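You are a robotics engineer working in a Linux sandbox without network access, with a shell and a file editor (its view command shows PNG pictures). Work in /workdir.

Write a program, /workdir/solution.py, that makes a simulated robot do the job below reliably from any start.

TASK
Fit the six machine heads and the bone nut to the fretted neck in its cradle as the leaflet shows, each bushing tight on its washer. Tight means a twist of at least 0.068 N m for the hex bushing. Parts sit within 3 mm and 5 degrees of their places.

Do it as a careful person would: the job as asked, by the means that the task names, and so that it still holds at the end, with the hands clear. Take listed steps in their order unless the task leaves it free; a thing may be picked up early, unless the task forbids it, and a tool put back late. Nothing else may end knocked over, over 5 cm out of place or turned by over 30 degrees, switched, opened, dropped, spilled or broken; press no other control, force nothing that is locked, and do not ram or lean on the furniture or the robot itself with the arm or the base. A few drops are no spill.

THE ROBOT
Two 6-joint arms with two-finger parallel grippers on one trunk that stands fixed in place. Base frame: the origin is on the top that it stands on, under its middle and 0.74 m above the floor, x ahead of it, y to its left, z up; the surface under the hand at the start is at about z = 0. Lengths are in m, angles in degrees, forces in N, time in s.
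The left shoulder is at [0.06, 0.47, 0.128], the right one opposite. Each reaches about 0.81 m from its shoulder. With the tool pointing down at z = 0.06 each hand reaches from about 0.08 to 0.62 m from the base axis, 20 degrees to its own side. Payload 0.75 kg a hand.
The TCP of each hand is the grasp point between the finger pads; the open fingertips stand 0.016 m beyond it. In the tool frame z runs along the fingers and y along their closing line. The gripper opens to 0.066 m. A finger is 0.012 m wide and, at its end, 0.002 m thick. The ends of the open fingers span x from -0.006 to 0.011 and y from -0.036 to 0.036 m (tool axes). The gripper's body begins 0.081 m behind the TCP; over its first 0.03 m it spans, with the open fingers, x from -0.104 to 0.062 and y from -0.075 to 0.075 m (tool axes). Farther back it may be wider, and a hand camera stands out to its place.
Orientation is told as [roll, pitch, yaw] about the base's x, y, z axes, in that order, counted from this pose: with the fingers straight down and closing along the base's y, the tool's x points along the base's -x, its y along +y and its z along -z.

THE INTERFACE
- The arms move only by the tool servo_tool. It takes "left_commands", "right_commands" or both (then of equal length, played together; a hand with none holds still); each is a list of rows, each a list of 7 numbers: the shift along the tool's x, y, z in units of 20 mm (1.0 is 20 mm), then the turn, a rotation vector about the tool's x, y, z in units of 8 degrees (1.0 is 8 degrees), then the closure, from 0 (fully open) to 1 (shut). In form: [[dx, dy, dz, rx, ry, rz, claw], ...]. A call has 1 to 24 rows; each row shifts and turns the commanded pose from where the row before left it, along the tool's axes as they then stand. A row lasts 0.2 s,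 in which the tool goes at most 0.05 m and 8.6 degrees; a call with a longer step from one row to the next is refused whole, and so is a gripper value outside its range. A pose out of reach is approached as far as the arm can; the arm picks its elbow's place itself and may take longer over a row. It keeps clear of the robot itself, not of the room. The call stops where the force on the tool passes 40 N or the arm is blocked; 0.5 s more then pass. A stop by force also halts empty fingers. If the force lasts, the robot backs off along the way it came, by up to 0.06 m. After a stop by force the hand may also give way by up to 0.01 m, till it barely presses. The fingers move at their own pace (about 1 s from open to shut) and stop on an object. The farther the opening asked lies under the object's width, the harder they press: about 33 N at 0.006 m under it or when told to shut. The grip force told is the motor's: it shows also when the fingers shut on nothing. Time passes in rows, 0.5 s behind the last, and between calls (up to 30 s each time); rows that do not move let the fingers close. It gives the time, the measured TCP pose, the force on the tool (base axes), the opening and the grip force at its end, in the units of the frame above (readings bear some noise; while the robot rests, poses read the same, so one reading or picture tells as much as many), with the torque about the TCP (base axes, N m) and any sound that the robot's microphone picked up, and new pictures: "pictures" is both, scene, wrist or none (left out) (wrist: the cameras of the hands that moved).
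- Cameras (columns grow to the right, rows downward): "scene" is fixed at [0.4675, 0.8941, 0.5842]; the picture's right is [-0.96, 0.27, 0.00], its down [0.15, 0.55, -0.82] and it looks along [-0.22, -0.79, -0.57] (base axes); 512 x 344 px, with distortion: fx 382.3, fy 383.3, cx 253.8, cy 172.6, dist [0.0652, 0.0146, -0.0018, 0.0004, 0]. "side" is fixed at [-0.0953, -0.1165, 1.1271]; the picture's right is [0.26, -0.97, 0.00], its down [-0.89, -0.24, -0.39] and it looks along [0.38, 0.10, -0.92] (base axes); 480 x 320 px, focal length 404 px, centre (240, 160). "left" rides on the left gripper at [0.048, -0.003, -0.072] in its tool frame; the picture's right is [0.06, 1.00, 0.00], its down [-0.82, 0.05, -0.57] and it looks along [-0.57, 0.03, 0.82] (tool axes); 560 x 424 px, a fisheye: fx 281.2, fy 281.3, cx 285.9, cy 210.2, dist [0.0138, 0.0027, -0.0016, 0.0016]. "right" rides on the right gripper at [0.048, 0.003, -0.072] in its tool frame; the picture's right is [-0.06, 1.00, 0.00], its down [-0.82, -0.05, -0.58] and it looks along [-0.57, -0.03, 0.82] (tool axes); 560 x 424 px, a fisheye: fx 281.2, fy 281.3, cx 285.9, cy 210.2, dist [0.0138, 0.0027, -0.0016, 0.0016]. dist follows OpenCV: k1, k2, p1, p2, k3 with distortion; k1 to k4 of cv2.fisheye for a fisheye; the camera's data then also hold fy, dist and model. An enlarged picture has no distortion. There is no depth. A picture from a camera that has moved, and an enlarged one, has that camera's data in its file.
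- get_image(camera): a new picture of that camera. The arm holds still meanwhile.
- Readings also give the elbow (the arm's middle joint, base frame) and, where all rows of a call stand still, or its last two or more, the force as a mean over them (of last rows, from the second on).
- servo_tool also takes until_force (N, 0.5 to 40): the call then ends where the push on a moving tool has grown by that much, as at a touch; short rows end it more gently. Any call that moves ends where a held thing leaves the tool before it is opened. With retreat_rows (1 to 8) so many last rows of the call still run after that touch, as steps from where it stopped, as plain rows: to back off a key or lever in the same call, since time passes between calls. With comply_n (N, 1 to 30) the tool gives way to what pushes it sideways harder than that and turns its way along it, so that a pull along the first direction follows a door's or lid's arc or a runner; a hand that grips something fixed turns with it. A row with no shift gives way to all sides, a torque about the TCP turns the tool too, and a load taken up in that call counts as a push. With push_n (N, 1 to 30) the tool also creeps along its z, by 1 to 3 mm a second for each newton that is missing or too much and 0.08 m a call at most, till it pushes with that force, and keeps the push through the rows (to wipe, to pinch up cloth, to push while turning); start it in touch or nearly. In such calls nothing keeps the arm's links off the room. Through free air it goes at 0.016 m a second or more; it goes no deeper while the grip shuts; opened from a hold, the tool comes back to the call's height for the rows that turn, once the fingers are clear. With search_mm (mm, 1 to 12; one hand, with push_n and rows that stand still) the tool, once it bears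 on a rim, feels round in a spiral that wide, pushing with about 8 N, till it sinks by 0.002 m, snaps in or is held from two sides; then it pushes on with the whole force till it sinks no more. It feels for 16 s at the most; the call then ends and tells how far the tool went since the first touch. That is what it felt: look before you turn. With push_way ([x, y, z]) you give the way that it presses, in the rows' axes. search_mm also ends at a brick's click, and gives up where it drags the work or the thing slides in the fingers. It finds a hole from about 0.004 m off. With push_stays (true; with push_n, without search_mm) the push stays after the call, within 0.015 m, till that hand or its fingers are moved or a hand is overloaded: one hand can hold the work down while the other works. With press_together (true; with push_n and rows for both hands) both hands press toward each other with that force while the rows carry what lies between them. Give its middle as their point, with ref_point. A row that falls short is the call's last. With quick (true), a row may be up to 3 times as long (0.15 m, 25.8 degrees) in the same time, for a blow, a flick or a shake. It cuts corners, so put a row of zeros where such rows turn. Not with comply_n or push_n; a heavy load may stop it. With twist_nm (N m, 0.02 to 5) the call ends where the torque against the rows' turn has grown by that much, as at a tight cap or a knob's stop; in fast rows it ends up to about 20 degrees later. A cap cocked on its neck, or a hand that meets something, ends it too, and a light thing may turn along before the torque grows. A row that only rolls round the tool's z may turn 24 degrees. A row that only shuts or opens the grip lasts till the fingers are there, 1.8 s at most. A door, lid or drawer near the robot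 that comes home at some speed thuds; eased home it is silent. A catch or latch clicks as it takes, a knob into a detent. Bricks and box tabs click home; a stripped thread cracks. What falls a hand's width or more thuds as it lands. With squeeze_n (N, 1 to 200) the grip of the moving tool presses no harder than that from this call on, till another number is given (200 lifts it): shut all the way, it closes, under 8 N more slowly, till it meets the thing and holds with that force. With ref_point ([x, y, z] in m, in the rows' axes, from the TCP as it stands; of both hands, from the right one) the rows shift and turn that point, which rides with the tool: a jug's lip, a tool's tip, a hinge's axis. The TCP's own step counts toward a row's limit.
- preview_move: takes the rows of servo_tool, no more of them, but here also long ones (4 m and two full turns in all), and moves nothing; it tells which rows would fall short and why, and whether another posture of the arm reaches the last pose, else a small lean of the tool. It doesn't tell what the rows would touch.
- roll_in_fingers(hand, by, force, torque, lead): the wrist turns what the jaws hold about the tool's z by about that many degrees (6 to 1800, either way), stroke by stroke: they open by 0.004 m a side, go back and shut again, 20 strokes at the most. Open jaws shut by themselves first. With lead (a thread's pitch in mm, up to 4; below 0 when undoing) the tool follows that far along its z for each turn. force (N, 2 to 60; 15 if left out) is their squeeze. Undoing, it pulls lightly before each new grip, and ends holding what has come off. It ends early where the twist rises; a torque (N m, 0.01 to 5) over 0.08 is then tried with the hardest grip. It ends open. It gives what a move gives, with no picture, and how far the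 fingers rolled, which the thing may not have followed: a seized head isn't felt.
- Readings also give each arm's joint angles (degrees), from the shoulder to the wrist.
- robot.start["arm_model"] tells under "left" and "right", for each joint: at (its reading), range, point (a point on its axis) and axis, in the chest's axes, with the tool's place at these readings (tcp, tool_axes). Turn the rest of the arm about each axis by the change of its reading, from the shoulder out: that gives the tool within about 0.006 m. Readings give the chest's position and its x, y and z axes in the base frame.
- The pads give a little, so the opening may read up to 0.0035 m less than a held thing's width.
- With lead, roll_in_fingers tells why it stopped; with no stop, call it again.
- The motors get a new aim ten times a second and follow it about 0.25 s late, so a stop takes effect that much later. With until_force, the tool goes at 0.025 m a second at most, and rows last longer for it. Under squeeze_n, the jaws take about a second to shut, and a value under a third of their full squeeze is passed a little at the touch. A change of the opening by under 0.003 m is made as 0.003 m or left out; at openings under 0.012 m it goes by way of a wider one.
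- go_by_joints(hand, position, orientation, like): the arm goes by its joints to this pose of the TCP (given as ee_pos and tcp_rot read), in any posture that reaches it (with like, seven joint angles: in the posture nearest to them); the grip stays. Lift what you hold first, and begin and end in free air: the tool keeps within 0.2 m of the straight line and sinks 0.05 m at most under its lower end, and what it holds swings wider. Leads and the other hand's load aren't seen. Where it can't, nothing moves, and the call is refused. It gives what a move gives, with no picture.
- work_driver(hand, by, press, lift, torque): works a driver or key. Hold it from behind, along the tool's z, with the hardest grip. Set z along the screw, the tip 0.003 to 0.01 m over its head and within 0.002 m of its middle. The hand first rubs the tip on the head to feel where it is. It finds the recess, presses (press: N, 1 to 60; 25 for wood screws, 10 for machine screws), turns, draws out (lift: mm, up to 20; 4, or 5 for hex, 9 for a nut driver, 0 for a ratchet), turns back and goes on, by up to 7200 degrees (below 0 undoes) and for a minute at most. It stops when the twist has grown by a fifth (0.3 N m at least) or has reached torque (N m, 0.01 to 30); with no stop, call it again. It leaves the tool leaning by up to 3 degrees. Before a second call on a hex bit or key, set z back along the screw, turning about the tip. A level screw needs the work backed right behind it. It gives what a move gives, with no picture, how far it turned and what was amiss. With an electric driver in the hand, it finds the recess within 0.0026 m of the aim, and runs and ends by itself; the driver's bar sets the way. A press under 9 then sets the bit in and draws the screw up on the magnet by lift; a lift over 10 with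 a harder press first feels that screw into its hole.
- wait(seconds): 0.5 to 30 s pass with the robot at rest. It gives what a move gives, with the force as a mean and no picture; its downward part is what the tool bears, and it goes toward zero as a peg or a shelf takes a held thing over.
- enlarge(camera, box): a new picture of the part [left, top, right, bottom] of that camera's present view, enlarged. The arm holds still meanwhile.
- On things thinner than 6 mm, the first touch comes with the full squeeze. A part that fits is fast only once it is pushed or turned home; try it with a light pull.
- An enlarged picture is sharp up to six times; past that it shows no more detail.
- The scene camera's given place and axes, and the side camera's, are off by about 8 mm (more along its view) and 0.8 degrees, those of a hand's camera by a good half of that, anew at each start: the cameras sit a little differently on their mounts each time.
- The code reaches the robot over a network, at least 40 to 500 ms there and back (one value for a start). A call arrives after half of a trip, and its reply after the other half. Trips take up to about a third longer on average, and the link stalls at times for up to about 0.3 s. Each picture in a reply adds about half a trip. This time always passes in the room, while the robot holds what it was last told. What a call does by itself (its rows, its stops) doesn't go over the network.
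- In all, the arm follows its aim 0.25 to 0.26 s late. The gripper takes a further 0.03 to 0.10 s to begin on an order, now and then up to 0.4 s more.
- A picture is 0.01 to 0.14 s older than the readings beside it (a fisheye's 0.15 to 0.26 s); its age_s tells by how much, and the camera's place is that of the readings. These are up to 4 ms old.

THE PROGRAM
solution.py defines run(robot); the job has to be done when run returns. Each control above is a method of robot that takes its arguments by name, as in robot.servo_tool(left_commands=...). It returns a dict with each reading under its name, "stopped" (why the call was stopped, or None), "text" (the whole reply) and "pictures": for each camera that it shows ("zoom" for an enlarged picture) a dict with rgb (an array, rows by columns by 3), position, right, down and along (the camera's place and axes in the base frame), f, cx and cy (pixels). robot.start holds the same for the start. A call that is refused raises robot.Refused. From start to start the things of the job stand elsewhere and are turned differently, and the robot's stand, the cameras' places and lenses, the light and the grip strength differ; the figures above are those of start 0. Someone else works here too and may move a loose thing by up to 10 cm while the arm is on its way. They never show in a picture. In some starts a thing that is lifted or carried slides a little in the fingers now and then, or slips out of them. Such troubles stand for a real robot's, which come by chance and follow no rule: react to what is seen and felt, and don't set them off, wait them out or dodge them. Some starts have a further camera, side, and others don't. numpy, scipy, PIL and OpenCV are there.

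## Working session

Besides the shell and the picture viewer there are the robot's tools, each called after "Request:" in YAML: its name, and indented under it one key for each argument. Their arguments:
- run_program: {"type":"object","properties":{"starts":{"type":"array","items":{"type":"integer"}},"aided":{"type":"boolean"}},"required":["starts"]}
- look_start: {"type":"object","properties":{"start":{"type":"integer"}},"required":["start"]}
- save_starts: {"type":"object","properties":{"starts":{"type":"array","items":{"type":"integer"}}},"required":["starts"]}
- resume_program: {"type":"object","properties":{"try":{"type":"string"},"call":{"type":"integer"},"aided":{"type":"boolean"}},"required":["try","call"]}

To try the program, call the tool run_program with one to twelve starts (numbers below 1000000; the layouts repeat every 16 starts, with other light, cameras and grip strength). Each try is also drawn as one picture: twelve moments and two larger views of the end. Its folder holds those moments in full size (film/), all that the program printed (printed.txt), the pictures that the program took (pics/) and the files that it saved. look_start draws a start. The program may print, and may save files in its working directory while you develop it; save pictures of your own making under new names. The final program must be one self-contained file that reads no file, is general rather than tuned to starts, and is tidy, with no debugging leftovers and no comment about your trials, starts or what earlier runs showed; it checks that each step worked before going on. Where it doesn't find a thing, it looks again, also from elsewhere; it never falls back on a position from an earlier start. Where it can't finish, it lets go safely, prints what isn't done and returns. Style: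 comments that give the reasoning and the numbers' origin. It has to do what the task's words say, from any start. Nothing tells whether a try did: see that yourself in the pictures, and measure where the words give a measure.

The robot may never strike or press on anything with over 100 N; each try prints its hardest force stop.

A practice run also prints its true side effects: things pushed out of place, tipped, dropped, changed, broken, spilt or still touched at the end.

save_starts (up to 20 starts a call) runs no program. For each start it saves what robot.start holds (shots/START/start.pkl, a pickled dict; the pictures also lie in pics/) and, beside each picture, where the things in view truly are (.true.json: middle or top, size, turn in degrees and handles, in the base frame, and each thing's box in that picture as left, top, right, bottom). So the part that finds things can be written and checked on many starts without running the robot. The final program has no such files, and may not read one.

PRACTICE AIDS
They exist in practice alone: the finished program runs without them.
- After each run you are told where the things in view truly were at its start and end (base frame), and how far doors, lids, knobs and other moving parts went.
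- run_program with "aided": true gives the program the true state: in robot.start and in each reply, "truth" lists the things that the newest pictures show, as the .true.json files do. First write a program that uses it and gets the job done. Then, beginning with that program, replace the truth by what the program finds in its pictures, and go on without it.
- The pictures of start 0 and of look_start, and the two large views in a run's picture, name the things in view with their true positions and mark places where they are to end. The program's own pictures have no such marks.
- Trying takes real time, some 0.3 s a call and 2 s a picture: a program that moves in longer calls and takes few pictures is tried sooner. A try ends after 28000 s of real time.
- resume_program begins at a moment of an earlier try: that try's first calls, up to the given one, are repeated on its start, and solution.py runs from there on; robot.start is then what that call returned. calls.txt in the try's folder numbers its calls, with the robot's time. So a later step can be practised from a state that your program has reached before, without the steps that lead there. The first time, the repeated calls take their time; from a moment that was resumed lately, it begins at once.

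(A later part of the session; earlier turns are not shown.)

View /workdir/tmp/a.png

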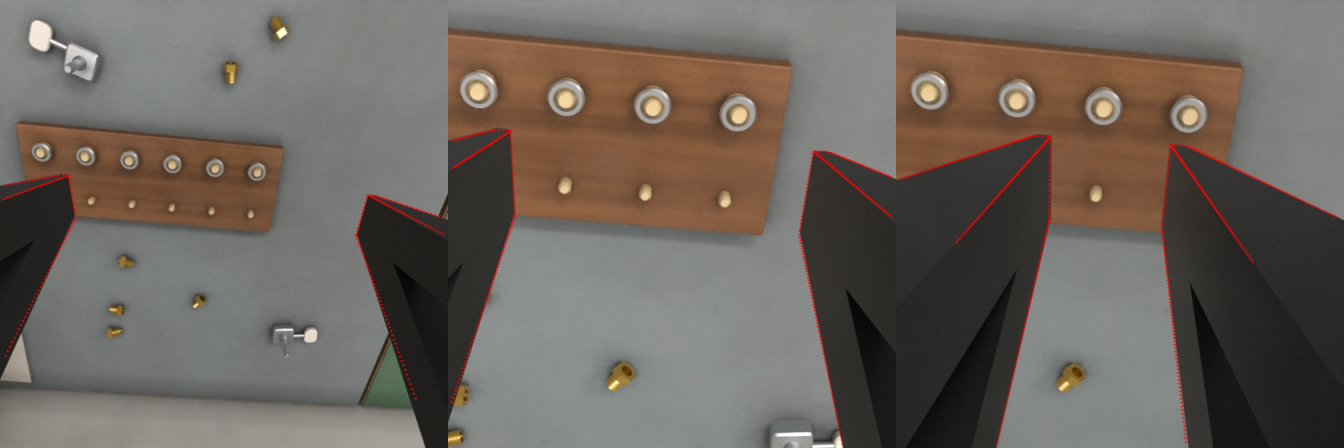

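```bash
cd /workdir; ls; ls dev tmp runs
```

```text
dev
pics
runs
shots
solution.py
start0
tmp
dev:
a_base.py
b_vision.py
dbg.py
kin.py
mont.py

runs:
002_start1
003_start0
004_start0
005_start0
005_start1
005_start2
005_start3
006_start0

tmp:
a.png
a.py
b.png
c.png
cap.py
geo1.py
geo2.py
geo3.py
geo4.py
geo5.py
hs.pkl
m_scene0.png
m_scene1.png
m_side0.png
m_side1.png
```

```bash
cd /workdir; cat dev/a_base.py dev/b_vision.py dev/dbg.py dev/kin.py dev/mont.py
```

```text
import cv2
import numpy as np
from scipy.spatial.transform import Rotation

# Lengths are in mm and poses are 4 x 4 matrices throughout; only the calls to the robot use metres.
X, Y, Z = np.eye(3)
DOWN = np.diag([-1.0, 1.0, -1.0])  # the tool's axes at roll = pitch = yaw = 0


def unit(v):
    return np.asarray(v, float) / np.linalg.norm(v)


def turn(axis, degrees=None):
    """Rotation matrix about an axis, or from a rotation vector in radians."""
    vector = np.asarray(axis, float) if degrees is None else unit(axis) * np.radians(degrees)
    return cv2.Rodrigues(vector)[0]


def turn_vector(rotation):
    return Rotation.from_matrix(rotation).as_rotvec()


def pose(place=(0, 0, 0), rotation=np.eye(3)):
    result = np.eye(4)
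    result[:3, :3], result[:3, 3] = rotation, place
    return result


def inverse(frame):
    return pose(-frame[:3, :3].T @ frame[:3, 3], frame[:3, :3].T)


def apply(frame, points):
    return np.asarray(points, float) @ frame[:3, :3].T + frame[:3, 3]


def shifted(frame, shift):
    return pose(frame[:3, 3] + shift, frame[:3, :3])


def square_up(rotation):
    u, _, v = np.linalg.svd(rotation)
    return u @ v


def between(a, b, part):
    swing = turn_vector(b[:3, :3] @ a[:3, :3].T)
    return pose(a[:3, 3] + part * (b[:3, 3] - a[:3, 3]), turn(swing * part) @ a[:3, :3])


def gap(a, b):
    """Distance and angle (degrees) between two poses."""
    return np.linalg.norm(a[:3, 3] - b[:3, 3]), np.degrees(np.linalg.norm(turn_vector(a[:3, :3] @ b[:3, :3].T)))


def heading(vector):
    return np.degrees(np.arctan2(vector[1], vector[0]))


def wrap(degrees, period=360.0):
    return (degrees + period / 2) % period - period / 2


def tool_axes(yaw, lean=0.0):
    """Fingers down, the camera looking toward the heading yaw; a positive lean swings the fingertips that way."""
    return turn(Z, yaw) @ turn(Y, -lean) @ DOWN


# ---------------------------------------------------------------- pictures and shapes

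class View:
    """One picture with its lens, and the camera's pose in the frame that the caller works in."""

    def __init__(self, picture, frame=None):
        self.rgb = np.asarray(picture["rgb"])
        self.told = pose(1000 * np.asarray(picture["position"]),
                         square_up(np.array([picture["right"], picture["down"], picture["along"]]).T))
        self.frame = self.told if frame is None else frame
        self.focal = np.array([picture["f"], picture.get("fy", picture["f"])])
        self.centre = np.array([picture["cx"], picture["cy"]])
        self.fisheye = picture.get("model") == "fisheye"
        self.dist = np.asarray(picture.get("dist", np.zeros(4)), float)
        self.size = np.array(self.rgb.shape[1::-1])
        self.blurred = {}

    def pixels(self, local):
        """Pixels of points given in the camera's own axes."""
        local = np.asarray(local, float)
        if self.fisheye:
            side = np.hypot(local[..., 0], local[..., 1]) + 1e-9
            angle = np.arctan2(side, local[..., 2])
            flat = local[..., :2] * (angle * np.polyval(np.r_[self.dist[::-1], 1], angle ** 2) / side)[..., None]
        else:
            flat = local[..., :2] / np.maximum(local[..., 2:], 1e-3)
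        return flat * self.focal + self.centre

    def project(self, points):
        return self.pixels(apply(inverse(self.frame), points))

    def rays(self, pixels):
        flat = (np.asarray(pixels, float) - self.centre) / self.focal
        if self.fisheye:
            bent = np.linalg.norm(flat, axis=-1, keepdims=True) + 1e-9
            angle = bent
            for _ in range(4):
                angle = bent / np.polyval(np.r_[self.dist[::-1], 1], angle ** 2)
            local = np.concatenate([flat / bent * np.sin(angle), np.cos(angle)], axis=-1)
        else:
            local = np.concatenate([flat, np.ones_like(flat[..., :1])], axis=-1)
        return local / np.linalg.norm(local, axis=-1, keepdims=True) @ self.frame[:3, :3].T

    def on_level(self, pixels, height):
        rays, eye = self.rays(pixels), self.frame[:3, 3]
        return eye + rays * (height - eye[2]) / np.minimum(rays[..., 2:], -1e-3)

    def holds(self, pixels, margin=0):
        return np.all((pixels >= margin) & (pixels <= self.size - 1 - margin), axis=-1)

    def tones(self, blur):
        """Log colours: an edge then has the same step under any exposure."""
        if blur not in self.blurred:
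            self.blurred[blur] = cv2.GaussianBlur(np.log(self.rgb.astype(np.float32) + 25), (0, 0), blur)
        return self.blurred[blur]


def sample(image, pixels):
    pixels = np.asarray(pixels, np.float32)
    flat = pixels.reshape(pixels.shape[0], -1, 2)
    values = cv2.remap(image, flat[..., 0], flat[..., 1], cv2.INTER_LINEAR, borderMode=cv2.BORDER_REPLICATE)
    return values.reshape(pixels.shape[:-1] + image.shape[2:])


def circle(radius, height, at=(0, 0), sides=32):
    angle = np.arange(sides) * 2 * np.pi / sides
    return np.c_[at[0] + radius * np.cos(angle), at[1] + radius * np.sin(angle), np.full(sides, float(height))]


def oblong(half_x, half_y, radius, height, at=(0, 0)):
    """Outline of a rectangle with rounded corners."""
    steps = np.linspace(0, np.pi / 2, 6) if radius else np.zeros(1)
    corners = [np.c_[sx * (half_x - radius) + radius * np.cos(steps + k * np.pi / 2),
                     sy * (half_y - radius) + radius * np.sin(steps + k * np.pi / 2)]
               for k, (sx, sy) in enumerate([(1, 1), (-1, 1), (-1, -1), (1, -1)])]
    outline = np.vstack(corners) + at
    return np.c_[outline, np.full(len(outline), float(height))]


class Solid:
    """The convex body between two outlines with equally many corners."""

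    def __init__(self, low, high):
        self.low, self.high = np.asarray(low, float), np.asarray(high, float)
        self.middle = (self.low.mean(0) + self.high.mean(0)) / 2
        ahead = np.roll(self.low + self.high, -1, 0) - (self.low + self.high)
        normals = [np.cross(ahead, self.high - self.low)]
        normals += [np.cross(ring - ring.mean(0), np.roll(ring, -1, 0) - ring.mean(0)).sum(0)[None]
                    for ring in (self.low, self.high)]
        self.normals = np.vstack(normals)
        self.normals /= np.linalg.norm(self.normals, axis=1, keepdims=True)
        anchors = np.vstack([self.low, self.low[:1], self.high[:1]])
        self.normals *= np.sign(np.sum((anchors - self.middle) * self.normals, axis=1))[:, None]
        self.limits = np.sum(anchors * self.normals, axis=1)

    def moved(self, frame):
        return Solid(apply(frame, self.low), apply(frame, self.high))

    def hides(self, points, eye, grow=-0.03):
        """Which of the lines of sight from the points to the eye pass through the body."""
        room = self.limits + grow - points @ self.normals.T
        rate = (eye - points) @ self.normals.T
        reach = room / np.where(np.abs(rate) < 1e-9, 1e-9, rate)
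        enter = np.where(rate <= -1e-9, reach, 0).max(1)
        leave = np.where(rate > -1e-9, reach, 1).min(1)
        return enter < leave

    def clearance(self, points):
        """A lower bound of the points' distance from the body, below 0 inside it."""
        return (points @ self.normals.T - self.limits).max(-1)

    def upright_edges(self, eye):
        """The edges between the outlines that show: sharp ones and those on the silhouette."""
        sides, facing = self.normals[:-2], self.normals[:-2] @ eye > self.limits[:-2]
        sharp = np.sum(sides * np.roll(sides, 1, 0), axis=1) < np.cos(np.radians(28))
        chosen = sharp | (facing != np.roll(facing, 1))
        return np.stack([self.low[chosen], self.high[chosen]], axis=1)


def segments(line, closed=True):
    line = np.asarray(line, float)
    pairs = np.stack([line, np.roll(line, -1, 0)], axis=1)
    return pairs if closed else pairs[:-1]


class Shape:
    """What a part shows of itself: solids, which also hide what is behind them, and lines on their surface.

    Blocks only hide. A line may have a facing: it then shows only to an eye on that side.
    """

    def __init__(self, solids=(), lines=(), facings=(), blocks=()):
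        self.solids, self.lines, self.facings, self.blocks = list(solids), list(lines), list(facings), list(blocks)

    def draw(self, pairs, facing=(0, 0, 0)):
        pairs = np.asarray(pairs, float).reshape(-1, 2, 3)
        self.lines.append(pairs)
        self.facings.append(np.broadcast_to(np.asarray(facing, float), (len(pairs), 3)))
        return self

    def stack(self, outlines, drawn=None):
        """Adds the solids between successive outlines; drawn tells which outlines are edges (all, if left out)."""
        self.solids += [Solid(a, b) for a, b in zip(outlines, outlines[1:])]
        for k in range(len(outlines)) if drawn is None else drawn:
            self.draw(segments(outlines[k]))
        return self

    def hollow(self, outlines, skip=None):
        """Adds the outlines of a recess, from the rim down: each shows where the wall above it faces the eye."""
        for k, ring in enumerate(outlines):
            pairs = segments(ring)
            facing = np.zeros((len(pairs), 3))
            if k:
                facing = np.cross(pairs[:, 1] - pairs[:, 0], ring - outlines[k - 1])
                facing *= np.sign(np.sum(facing[:, :2] * (ring.mean(0) - pairs.mean(1))[:, :2], axis=1))[:, None]
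            keep = np.ones(len(pairs), bool) if skip is None else ~skip(pairs)
            self.draw(pairs[keep], facing[keep])
        return self

    def moved(self, frame):
        return Shape([s.moved(frame) for s in self.solids], [apply(frame, line) for line in self.lines],
                     [facing @ frame[:3, :3].T for facing in self.facings], [s.moved(frame) for s in self.blocks])

    def __add__(self, other):
        return Shape(self.solids + other.solids, self.lines + other.lines, self.facings + other.facings,
                     self.blocks + other.blocks)

    def bodies(self):
        return self.solids + self.blocks

    def corners(self):
        return np.vstack([line.reshape(-1, 3) for line in self.lines])

    def edges(self, eye, step):
        """Points about step apart on the edges that the eye sees, and the edges' directions there."""
        pairs = np.vstack(self.lines)
        pairs = pairs[np.sum(np.vstack(self.facings) * (eye - pairs[:, 0]), axis=1) >= 0]
        pairs = np.vstack([pairs] + [solid.upright_edges(eye) for solid in self.solids])
        along = pairs[:, 1] - pairs[:, 0]
        length = np.linalg.norm(along, axis=1) + 1e-9
        ends = np.cumsum(length)
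        marks = np.arange(step / 2, ends[-1], step)
        index = np.searchsorted(ends, marks)
        points = pairs[index, 1] - along[index] * ((ends[index] - marks) / length[index])[:, None]
        seen = np.ones(len(points), bool)
        for solid in self.bodies():
            seen[seen] = ~solid.hides(points[seen], eye)
        return points[seen], (along / length[:, None])[index[seen]]


# ---------------------------------------------------------------- fitting a shape's edges to pictures

EDGE_STEP = 0.035  # the least step in log colour that counts as an edge; the grain makes about 0.01


class Trace:
    """The visible edge points of a shape in one view, and the edges of the picture found across them."""

    def __init__(self, view, shape, frame, screens, spacing=7.0):
        self.view = view
        eye = view.frame[:3, 3]
        local_eye = apply(inverse(frame), eye)
        self.scale = view.focal[0] / np.linalg.norm(local_eye - shape.corners().mean(0))  # pixels a mm
        points, along = shape.edges(local_eye, spacing / self.scale)
        world = apply(frame, points)
        keep = view.holds(view.project(world), 4) & (apply(inverse(view.frame), world)[:, 2] > 20)
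        for solid in screens:
            keep[keep] = ~solid.hides(world[keep], eye, grow=0.4)
        points, along, world = points[keep], along[keep], world[keep]
        self.pixels = view.project(world)
        tangent = view.project(apply(frame, points + 0.05 * along)) - self.pixels
        length = np.linalg.norm(tangent, axis=1)
        keep = length > 0.01 * self.scale  # an edge seen end on tells nothing
        self.points, self.pixels = points[keep], self.pixels[keep]
        self.tangent = tangent[keep] / length[keep, None]
        self.normal = self.tangent[:, ::-1] * [1, -1]

    def search(self, reach):
        """Keeps the offsets and strengths of the four best edges within reach pixels across each point."""
        stride = max(0.5, reach / 16)
        blur = float(np.clip(round(stride * 2) / 2, 1.0, 3.0))
        offsets = np.arange(-18, 19) * stride
        spots = (self.pixels[:, None, None] + offsets[None, :, None, None] * self.normal[:, None, None]
                 + np.array([-2.5, 0, 2.5])[None, None, :, None] * self.tangent[:, None, None])
        profile = sample(self.view.tones(blur), spots).mean(2)
        slope = np.linalg.norm(profile[:, 2:] - profile[:, :-2], axis=2) / (2 * stride) * 1.8 * np.hypot(blur, 1)
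        before, here, after = slope[:, :-2], slope[:, 1:-1], slope[:, 2:]
        peak = np.where((here >= before) & (here > after), here, 0)
        place = offsets[2:-2] + stride * np.clip((after - before) / (4 * here - 2 * before - 2 * after + 1e-9), -1, 1)
        best = np.argsort(-np.minimum(peak, 0.25) * np.exp(-(place / reach) ** 2) - 0.01 * peak, axis=1)[:, :4]
        self.offsets, self.strength = np.take_along_axis(place, best, 1), np.take_along_axis(peak, best, 1)

    def misses(self, frame, width):
        """Each point's distance in pixels from the edges within about width of it, and how much that counts.

        Chamfers make parallel edges, so all near ones pull at first; as width shrinks, the nearest is left.
        """
        moved = np.sum((self.view.project(apply(frame, self.points)) - self.pixels) * self.normal, axis=1)
        miss = moved[:, None] - self.offsets
        pull = np.clip((self.strength - 0.5 * EDGE_STEP) / (4 * EDGE_STEP), 0, 1) * np.exp(-0.5 * (miss / width) ** 2)
        total = pull.sum(1) + 1e-9
        return np.sum(pull * miss, axis=1) / total, total / (total + 0.25)

    def rates(self, frame, pivot):
        """How the points' distances change with a shift of the part and a turn about the pivot."""
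        world = apply(frame, self.points)
        here = self.view.project(world)
        shift = np.stack([np.sum((self.view.project(world + 0.01 * axis) - here) * self.normal, axis=1) / 0.01
                          for axis in (X, Y, Z)], axis=1)
        return np.c_[shift, np.cross(world - pivot, shift)]

    def best_shift(self, reach):
        """The shift in the picture, up to reach pixels, that lays most points on edges, and their share."""
        stride = max(1.5, reach / 22)
        blur = float(np.clip(round(stride), 1.0, 4.0))
        tones = self.view.tones(blur)
        slope = np.dstack([cv2.Sobel(tones, cv2.CV_32F, dx, 1 - dx) for dx in (1, 0)]) / 8 * 1.8 * np.hypot(blur, 1)
        line = np.arange(-reach, reach + stride / 2, stride)
        shifts = np.stack(np.meshgrid(line, line), axis=-1).reshape(-1, 2)
        some = slice(None, None, max(1, len(self.pixels) // 160))
        spots = self.pixels[some, None] + shifts[None]
        across = (sample(np.ascontiguousarray(slope[..., :3]), spots), sample(np.ascontiguousarray(slope[..., 3:]), spots))
        normal, tangent = self.normal[some, None], self.tangent[some, None]
        square = np.linalg.norm(across[0] * normal[..., :1] + across[1] * normal[..., 1:], axis=2)
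        askew = np.linalg.norm(across[0] * tangent[..., :1] + across[1] * tangent[..., 1:], axis=2)
        score = (np.tanh(np.maximum(square - askew, 0) / (3 * EDGE_STEP)) * self.view.holds(spots)).mean(0)
        best = np.argmax(score * (1 - 0.15 * np.sum(shifts ** 2, axis=1) / reach ** 2))
        return shifts[best], score[best]


class Fit:
    def __init__(self, frame, share=0.0, count=0, spread=None):
        self.frame, self.share, self.count = frame, share, count
        self.spread = np.eye(6) * 1e4 if spread is None else spread  # covariance of shift and turn


def fit(views, shape, guess, slack, screens=None, hunt=0.0, reach=1.5, start=None):
    """The pose of a shape that lays its edges on those of the pictures.

    slack: how far the guess may be off, as three mm and three degrees along the work axes.
    screens: for each view, the solids that may hide the shape. hunt, reach: mm of the coarse and the fine search.
    """
    screens = screens or [[] for _ in views]
    middle = shape.corners().mean(0)
    firmness = np.diag(1 / np.r_[slack[:3], np.radians(slack[3:])] ** 2)
    frame = guess if start is None else start
    if hunt:
        trace = Trace(views[0], shape, frame, screens[0])
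        if len(trace.points) < 12:
            return Fit(frame)
        shift, _ = trace.best_shift(hunt * trace.scale)
        eye, spot = views[0].frame[:3, 3], trace.pixels.mean(0)
        frame = shifted(frame, (views[0].rays(spot + shift) - views[0].rays(spot))
                        * np.linalg.norm(apply(frame, trace.points.mean(0)) - eye))
    for stage in (1.0, 0.6, 0.35, 0.2, 0.1, 0.0):
        traces = [Trace(view, shape, frame, screen) for view, screen in zip(views, screens)]
        traces = [trace for trace in traces if len(trace.points) >= 6]
        if not traces:
            return Fit(frame)
        widths = [max(1.1, 0.6 * stage * reach * trace.scale) for trace in traces]
        for trace, width in zip(traces, widths):
            trace.search(max(6.0, 3 * width))
        for _ in range(5):
            pivot = apply(frame, middle)
            off = np.r_[pivot - apply(guess, middle), turn_vector(frame[:3, :3] @ guess[:3, :3].T)]
            matrix, pull, near = firmness.copy(), firmness @ off, []
            for trace, width in zip(traces, widths):
                miss, weight = trace.misses(frame, width)
                near.append(weight / 0.8)
                # Neighbouring points err together, so each counts as if it were 1.4 widths unsure.
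                weight = weight / (1.4 * width) ** 2
                rates = trace.rates(frame, pivot)
                matrix += rates.T @ (rates * weight[:, None])
                pull += rates.T @ (miss * weight)
            step = -1.3 * np.linalg.solve(matrix, pull)
            swing = turn(step[3:])
            frame = pose(pivot + step[:3] + swing @ (frame[:3, 3] - pivot), swing @ frame[:3, :3])
    near = np.concatenate(near)
    return Fit(frame, near.mean(), len(near), np.linalg.inv(matrix))
import sys, pickle, glob, time
sys.path.insert(0,'/workdir/dev')
from mont import mont
import numpy as np
np.set_printoptions(precision=2, suppress=True, linewidth=170)
for _f in sorted(glob.glob('/workdir/dev/[a-y]_*.py')): exec(compile(open(_f).read(), _f, 'exec'))
def draw(view, items, screens=(), zoom=1, im=None):
    im = cv2.resize(view.rgb, None, fx=zoom, fy=zoom, interpolation=cv2.INTER_CUBIC) if im is None else im
    for k,(shape, frame) in enumerate(items):
        t = Trace(view, shape, frame, screens, 5.0/zoom)
        for p in t.pixels: cv2.circle(im, tuple(np.round(((p+0.5)*zoom-0.5)*16).astype(int)), 10, [(255,0,0),(0,80,255),(255,0,255)][k%3], -1, cv2.LINE_AA, 4)
    return im
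def rectify(view, frame, x0, x1, y0, y1, z, res=8, grid=10):
    xs=np.arange(x0,x1,1/res); ys=np.arange(y1,y0,-1/res)
    P=np.stack([*np.meshgrid(xs,ys),np.full((len(ys),len(xs)),float(z))],-1)
    px=view.project(apply(frame,P)).astype(np.float32)
    im=cv2.remap(view.rgb,px[...,0],px[...,1],cv2.INTER_CUBIC)
    if grid:
        for x in np.arange(np.ceil(x0/grid)*grid,x1,grid):
            for y in np.arange(np.ceil(y0/grid)*grid,y1,grid): cv2.circle(im,(int(round((x-x0)*res)),int(round((y1-y)*res))),1,(255,0,0),-1)
            cv2.putText(im,'%g'%x,(int((x-x0)*res)-8,12),0,0.4,(255,255,0))
        for y in np.arange(np.ceil(y0/grid)*grid,y1,grid): cv2.putText(im,'%g'%y,(0,int((y1-y)*res)+4),0,0.4,(255,255,0))
    return im
def measure(views, frames, make, g, free, screens=None, rounds=(6,4,3,3), verbose=True):
    """joint fit of geometry g (dict) and one pose per view"""
    from scipy.optimize import least_squares
    g=dict(g); frames=list(frames); screens=screens or [[]]*len(views)
    for w in rounds:
        sh=make(g); rows=[]; rhs=[]; nv=len(views)
        for k,(v,f) in enumerate(zip(views,frames)):
            t=Trace(v,sh,f,screens[k],4.0); t.search(max(6,1.5*w)); m,wt=t.misses(f,0.37*w)
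            wt=np.sqrt(wt)
            eye=apply(inverse(f),v.frame[:3,3])
            def pairs(s): return np.vstack(s.lines+[np.stack([so.low,so.high],1) for so in s.solids])
            pa=pairs(sh); d=pa[:,1]-pa[:,0]; u=np.clip(np.einsum('nmk,mk->nm',t.points[:,None]-pa[None,:,0],d)/((d*d).sum(1)+1e-12),0,1)
            idx=np.argmin(np.linalg.norm(pa[None,:,0]+u[...,None]*d[None]-t.points[:,None],axis=2),1); u=u[np.arange(len(idx)),idx][:,None]
            R=t.rates(f,f[:3,3]); J=np.zeros((len(m),len(free)+6*nv)); J[:,len(free)+6*k:len(free)+6*k+6]=R
            for j,n in enumerate(free):
                pb=pairs(make({**g,n:g[n]+0.01}))-pa
                J[:,j]=np.sum(((pb[idx,0]*(1-u)+pb[idx,1]*u)@f[:3,:3].T)*R[:,:3],1)/0.01
            rows.append(J*wt[:,None]); rhs.append(m*wt)
        J=np.vstack(rows); r=np.concatenate(rhs); H=J.T@J+np.diag([1.]*len(free)+[0.01,0.01,0.01,10,10,10]*nv)
        s=-np.linalg.solve(H,J.T@r); sd=np.sqrt(np.diag(np.linalg.inv(H)))
        for j,n in enumerate(free): g[n]+=s[j]
        for k in range(nv):
            d=s[len(free)+6*k:][:6]; frames[k]=pose(frames[k][:3,3]+d[:3],turn(d[3:])@frames[k][:3,:3])
    if verbose: print(' '.join('%s=%.2f(%.2f)'%(n,g[n],sd[j]) for j,n in enumerate(free)),'rms %.2f'%np.sqrt((r**2).mean()))
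    return g,frames
import numpy as np
from scipy.spatial.transform import Rotation as Rot
R0 = np.diag([-1., 1, -1])
def rpy(a): return Rot.from_euler('xyz', a, degrees=True).as_matrix() @ R0
def rotv(v): return Rot.from_rotvec(v).as_matrix()
def logr(R): return Rot.from_matrix(R).as_rotvec()
J6=[0,1,3,4,5,6]
class Kin:
    def __init__(s, start, hand):
        m = start['arm_model'][hand]
        c = np.array(start['chest position'])
        s.q0 = np.radians(np.array(m['at'])[J6]); s.pt = np.array(m['point'])[J6] + c
        s.ax = np.array(m['axis'])[J6]; s.ax /= np.linalg.norm(s.ax, axis=1)[:, None]
        s.rng = np.radians(np.array(m['range'])[J6])
        s.p0 = np.array(m['tcp']) + c
        u, _, v = np.linalg.svd(np.array(m['tool_axes']).T); s.R0 = u @ v
    def fk(s, q, jac=False):
        R = np.eye(3); t = np.zeros(3); A = []; P = []
        for i in range(6):
            A.append(R @ s.ax[i]); P.append(R @ s.pt[i] + t)
            Ri = rotv(s.ax[i] * (q[i] - s.q0[i]))
            t = R @ (s.pt[i] - Ri @ s.pt[i]) + t; R = R @ Ri
        p = R @ s.p0 + t
        if not jac: return p, R @ s.R0
        A = np.array(A); return p, R @ s.R0, np.vstack([np.cross(A, p - np.array(P)).T, A.T])
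    def ik(s, p, R, q):
        q = np.array(q, float)
        for _ in range(30):
            pp, RR, J = s.fk(q, True)
            e = np.r_[p - pp, logr(R @ RR.T)]
            if np.abs(e).max() < 1e-7: break
            q += np.linalg.solve(J.T @ J + 1e-8 * np.eye(6), J.T @ e)
        return q
import cv2, numpy as np
def mont(ims, out='/workdir/tmp/a.png', cols=3, size=None, labels=None, rgb=True):
    ims=[np.ascontiguousarray(i[:,:,::-1] if rgb else i) for i in ims]
    h=max(i.shape[0] for i in ims); w=max(i.shape[1] for i in ims)
    rows=(len(ims)+cols-1)//cols; o=np.zeros((rows*h,cols*w,3),np.uint8)
    for k,i in enumerate(ims):
        if labels: i=i.copy(); cv2.putText(i,str(labels[k]),(4,22),0,0.7,(0,255,255),2)
        o[k//cols*h:k//cols*h+i.shape[0],k%cols*w:k%cols*w+i.shape[1]]=i
    if size: o=cv2.resize(o,None,fx=size,fy=size,interpolation=cv2.INTER_AREA)
    cv2.imwrite(out,o)
```

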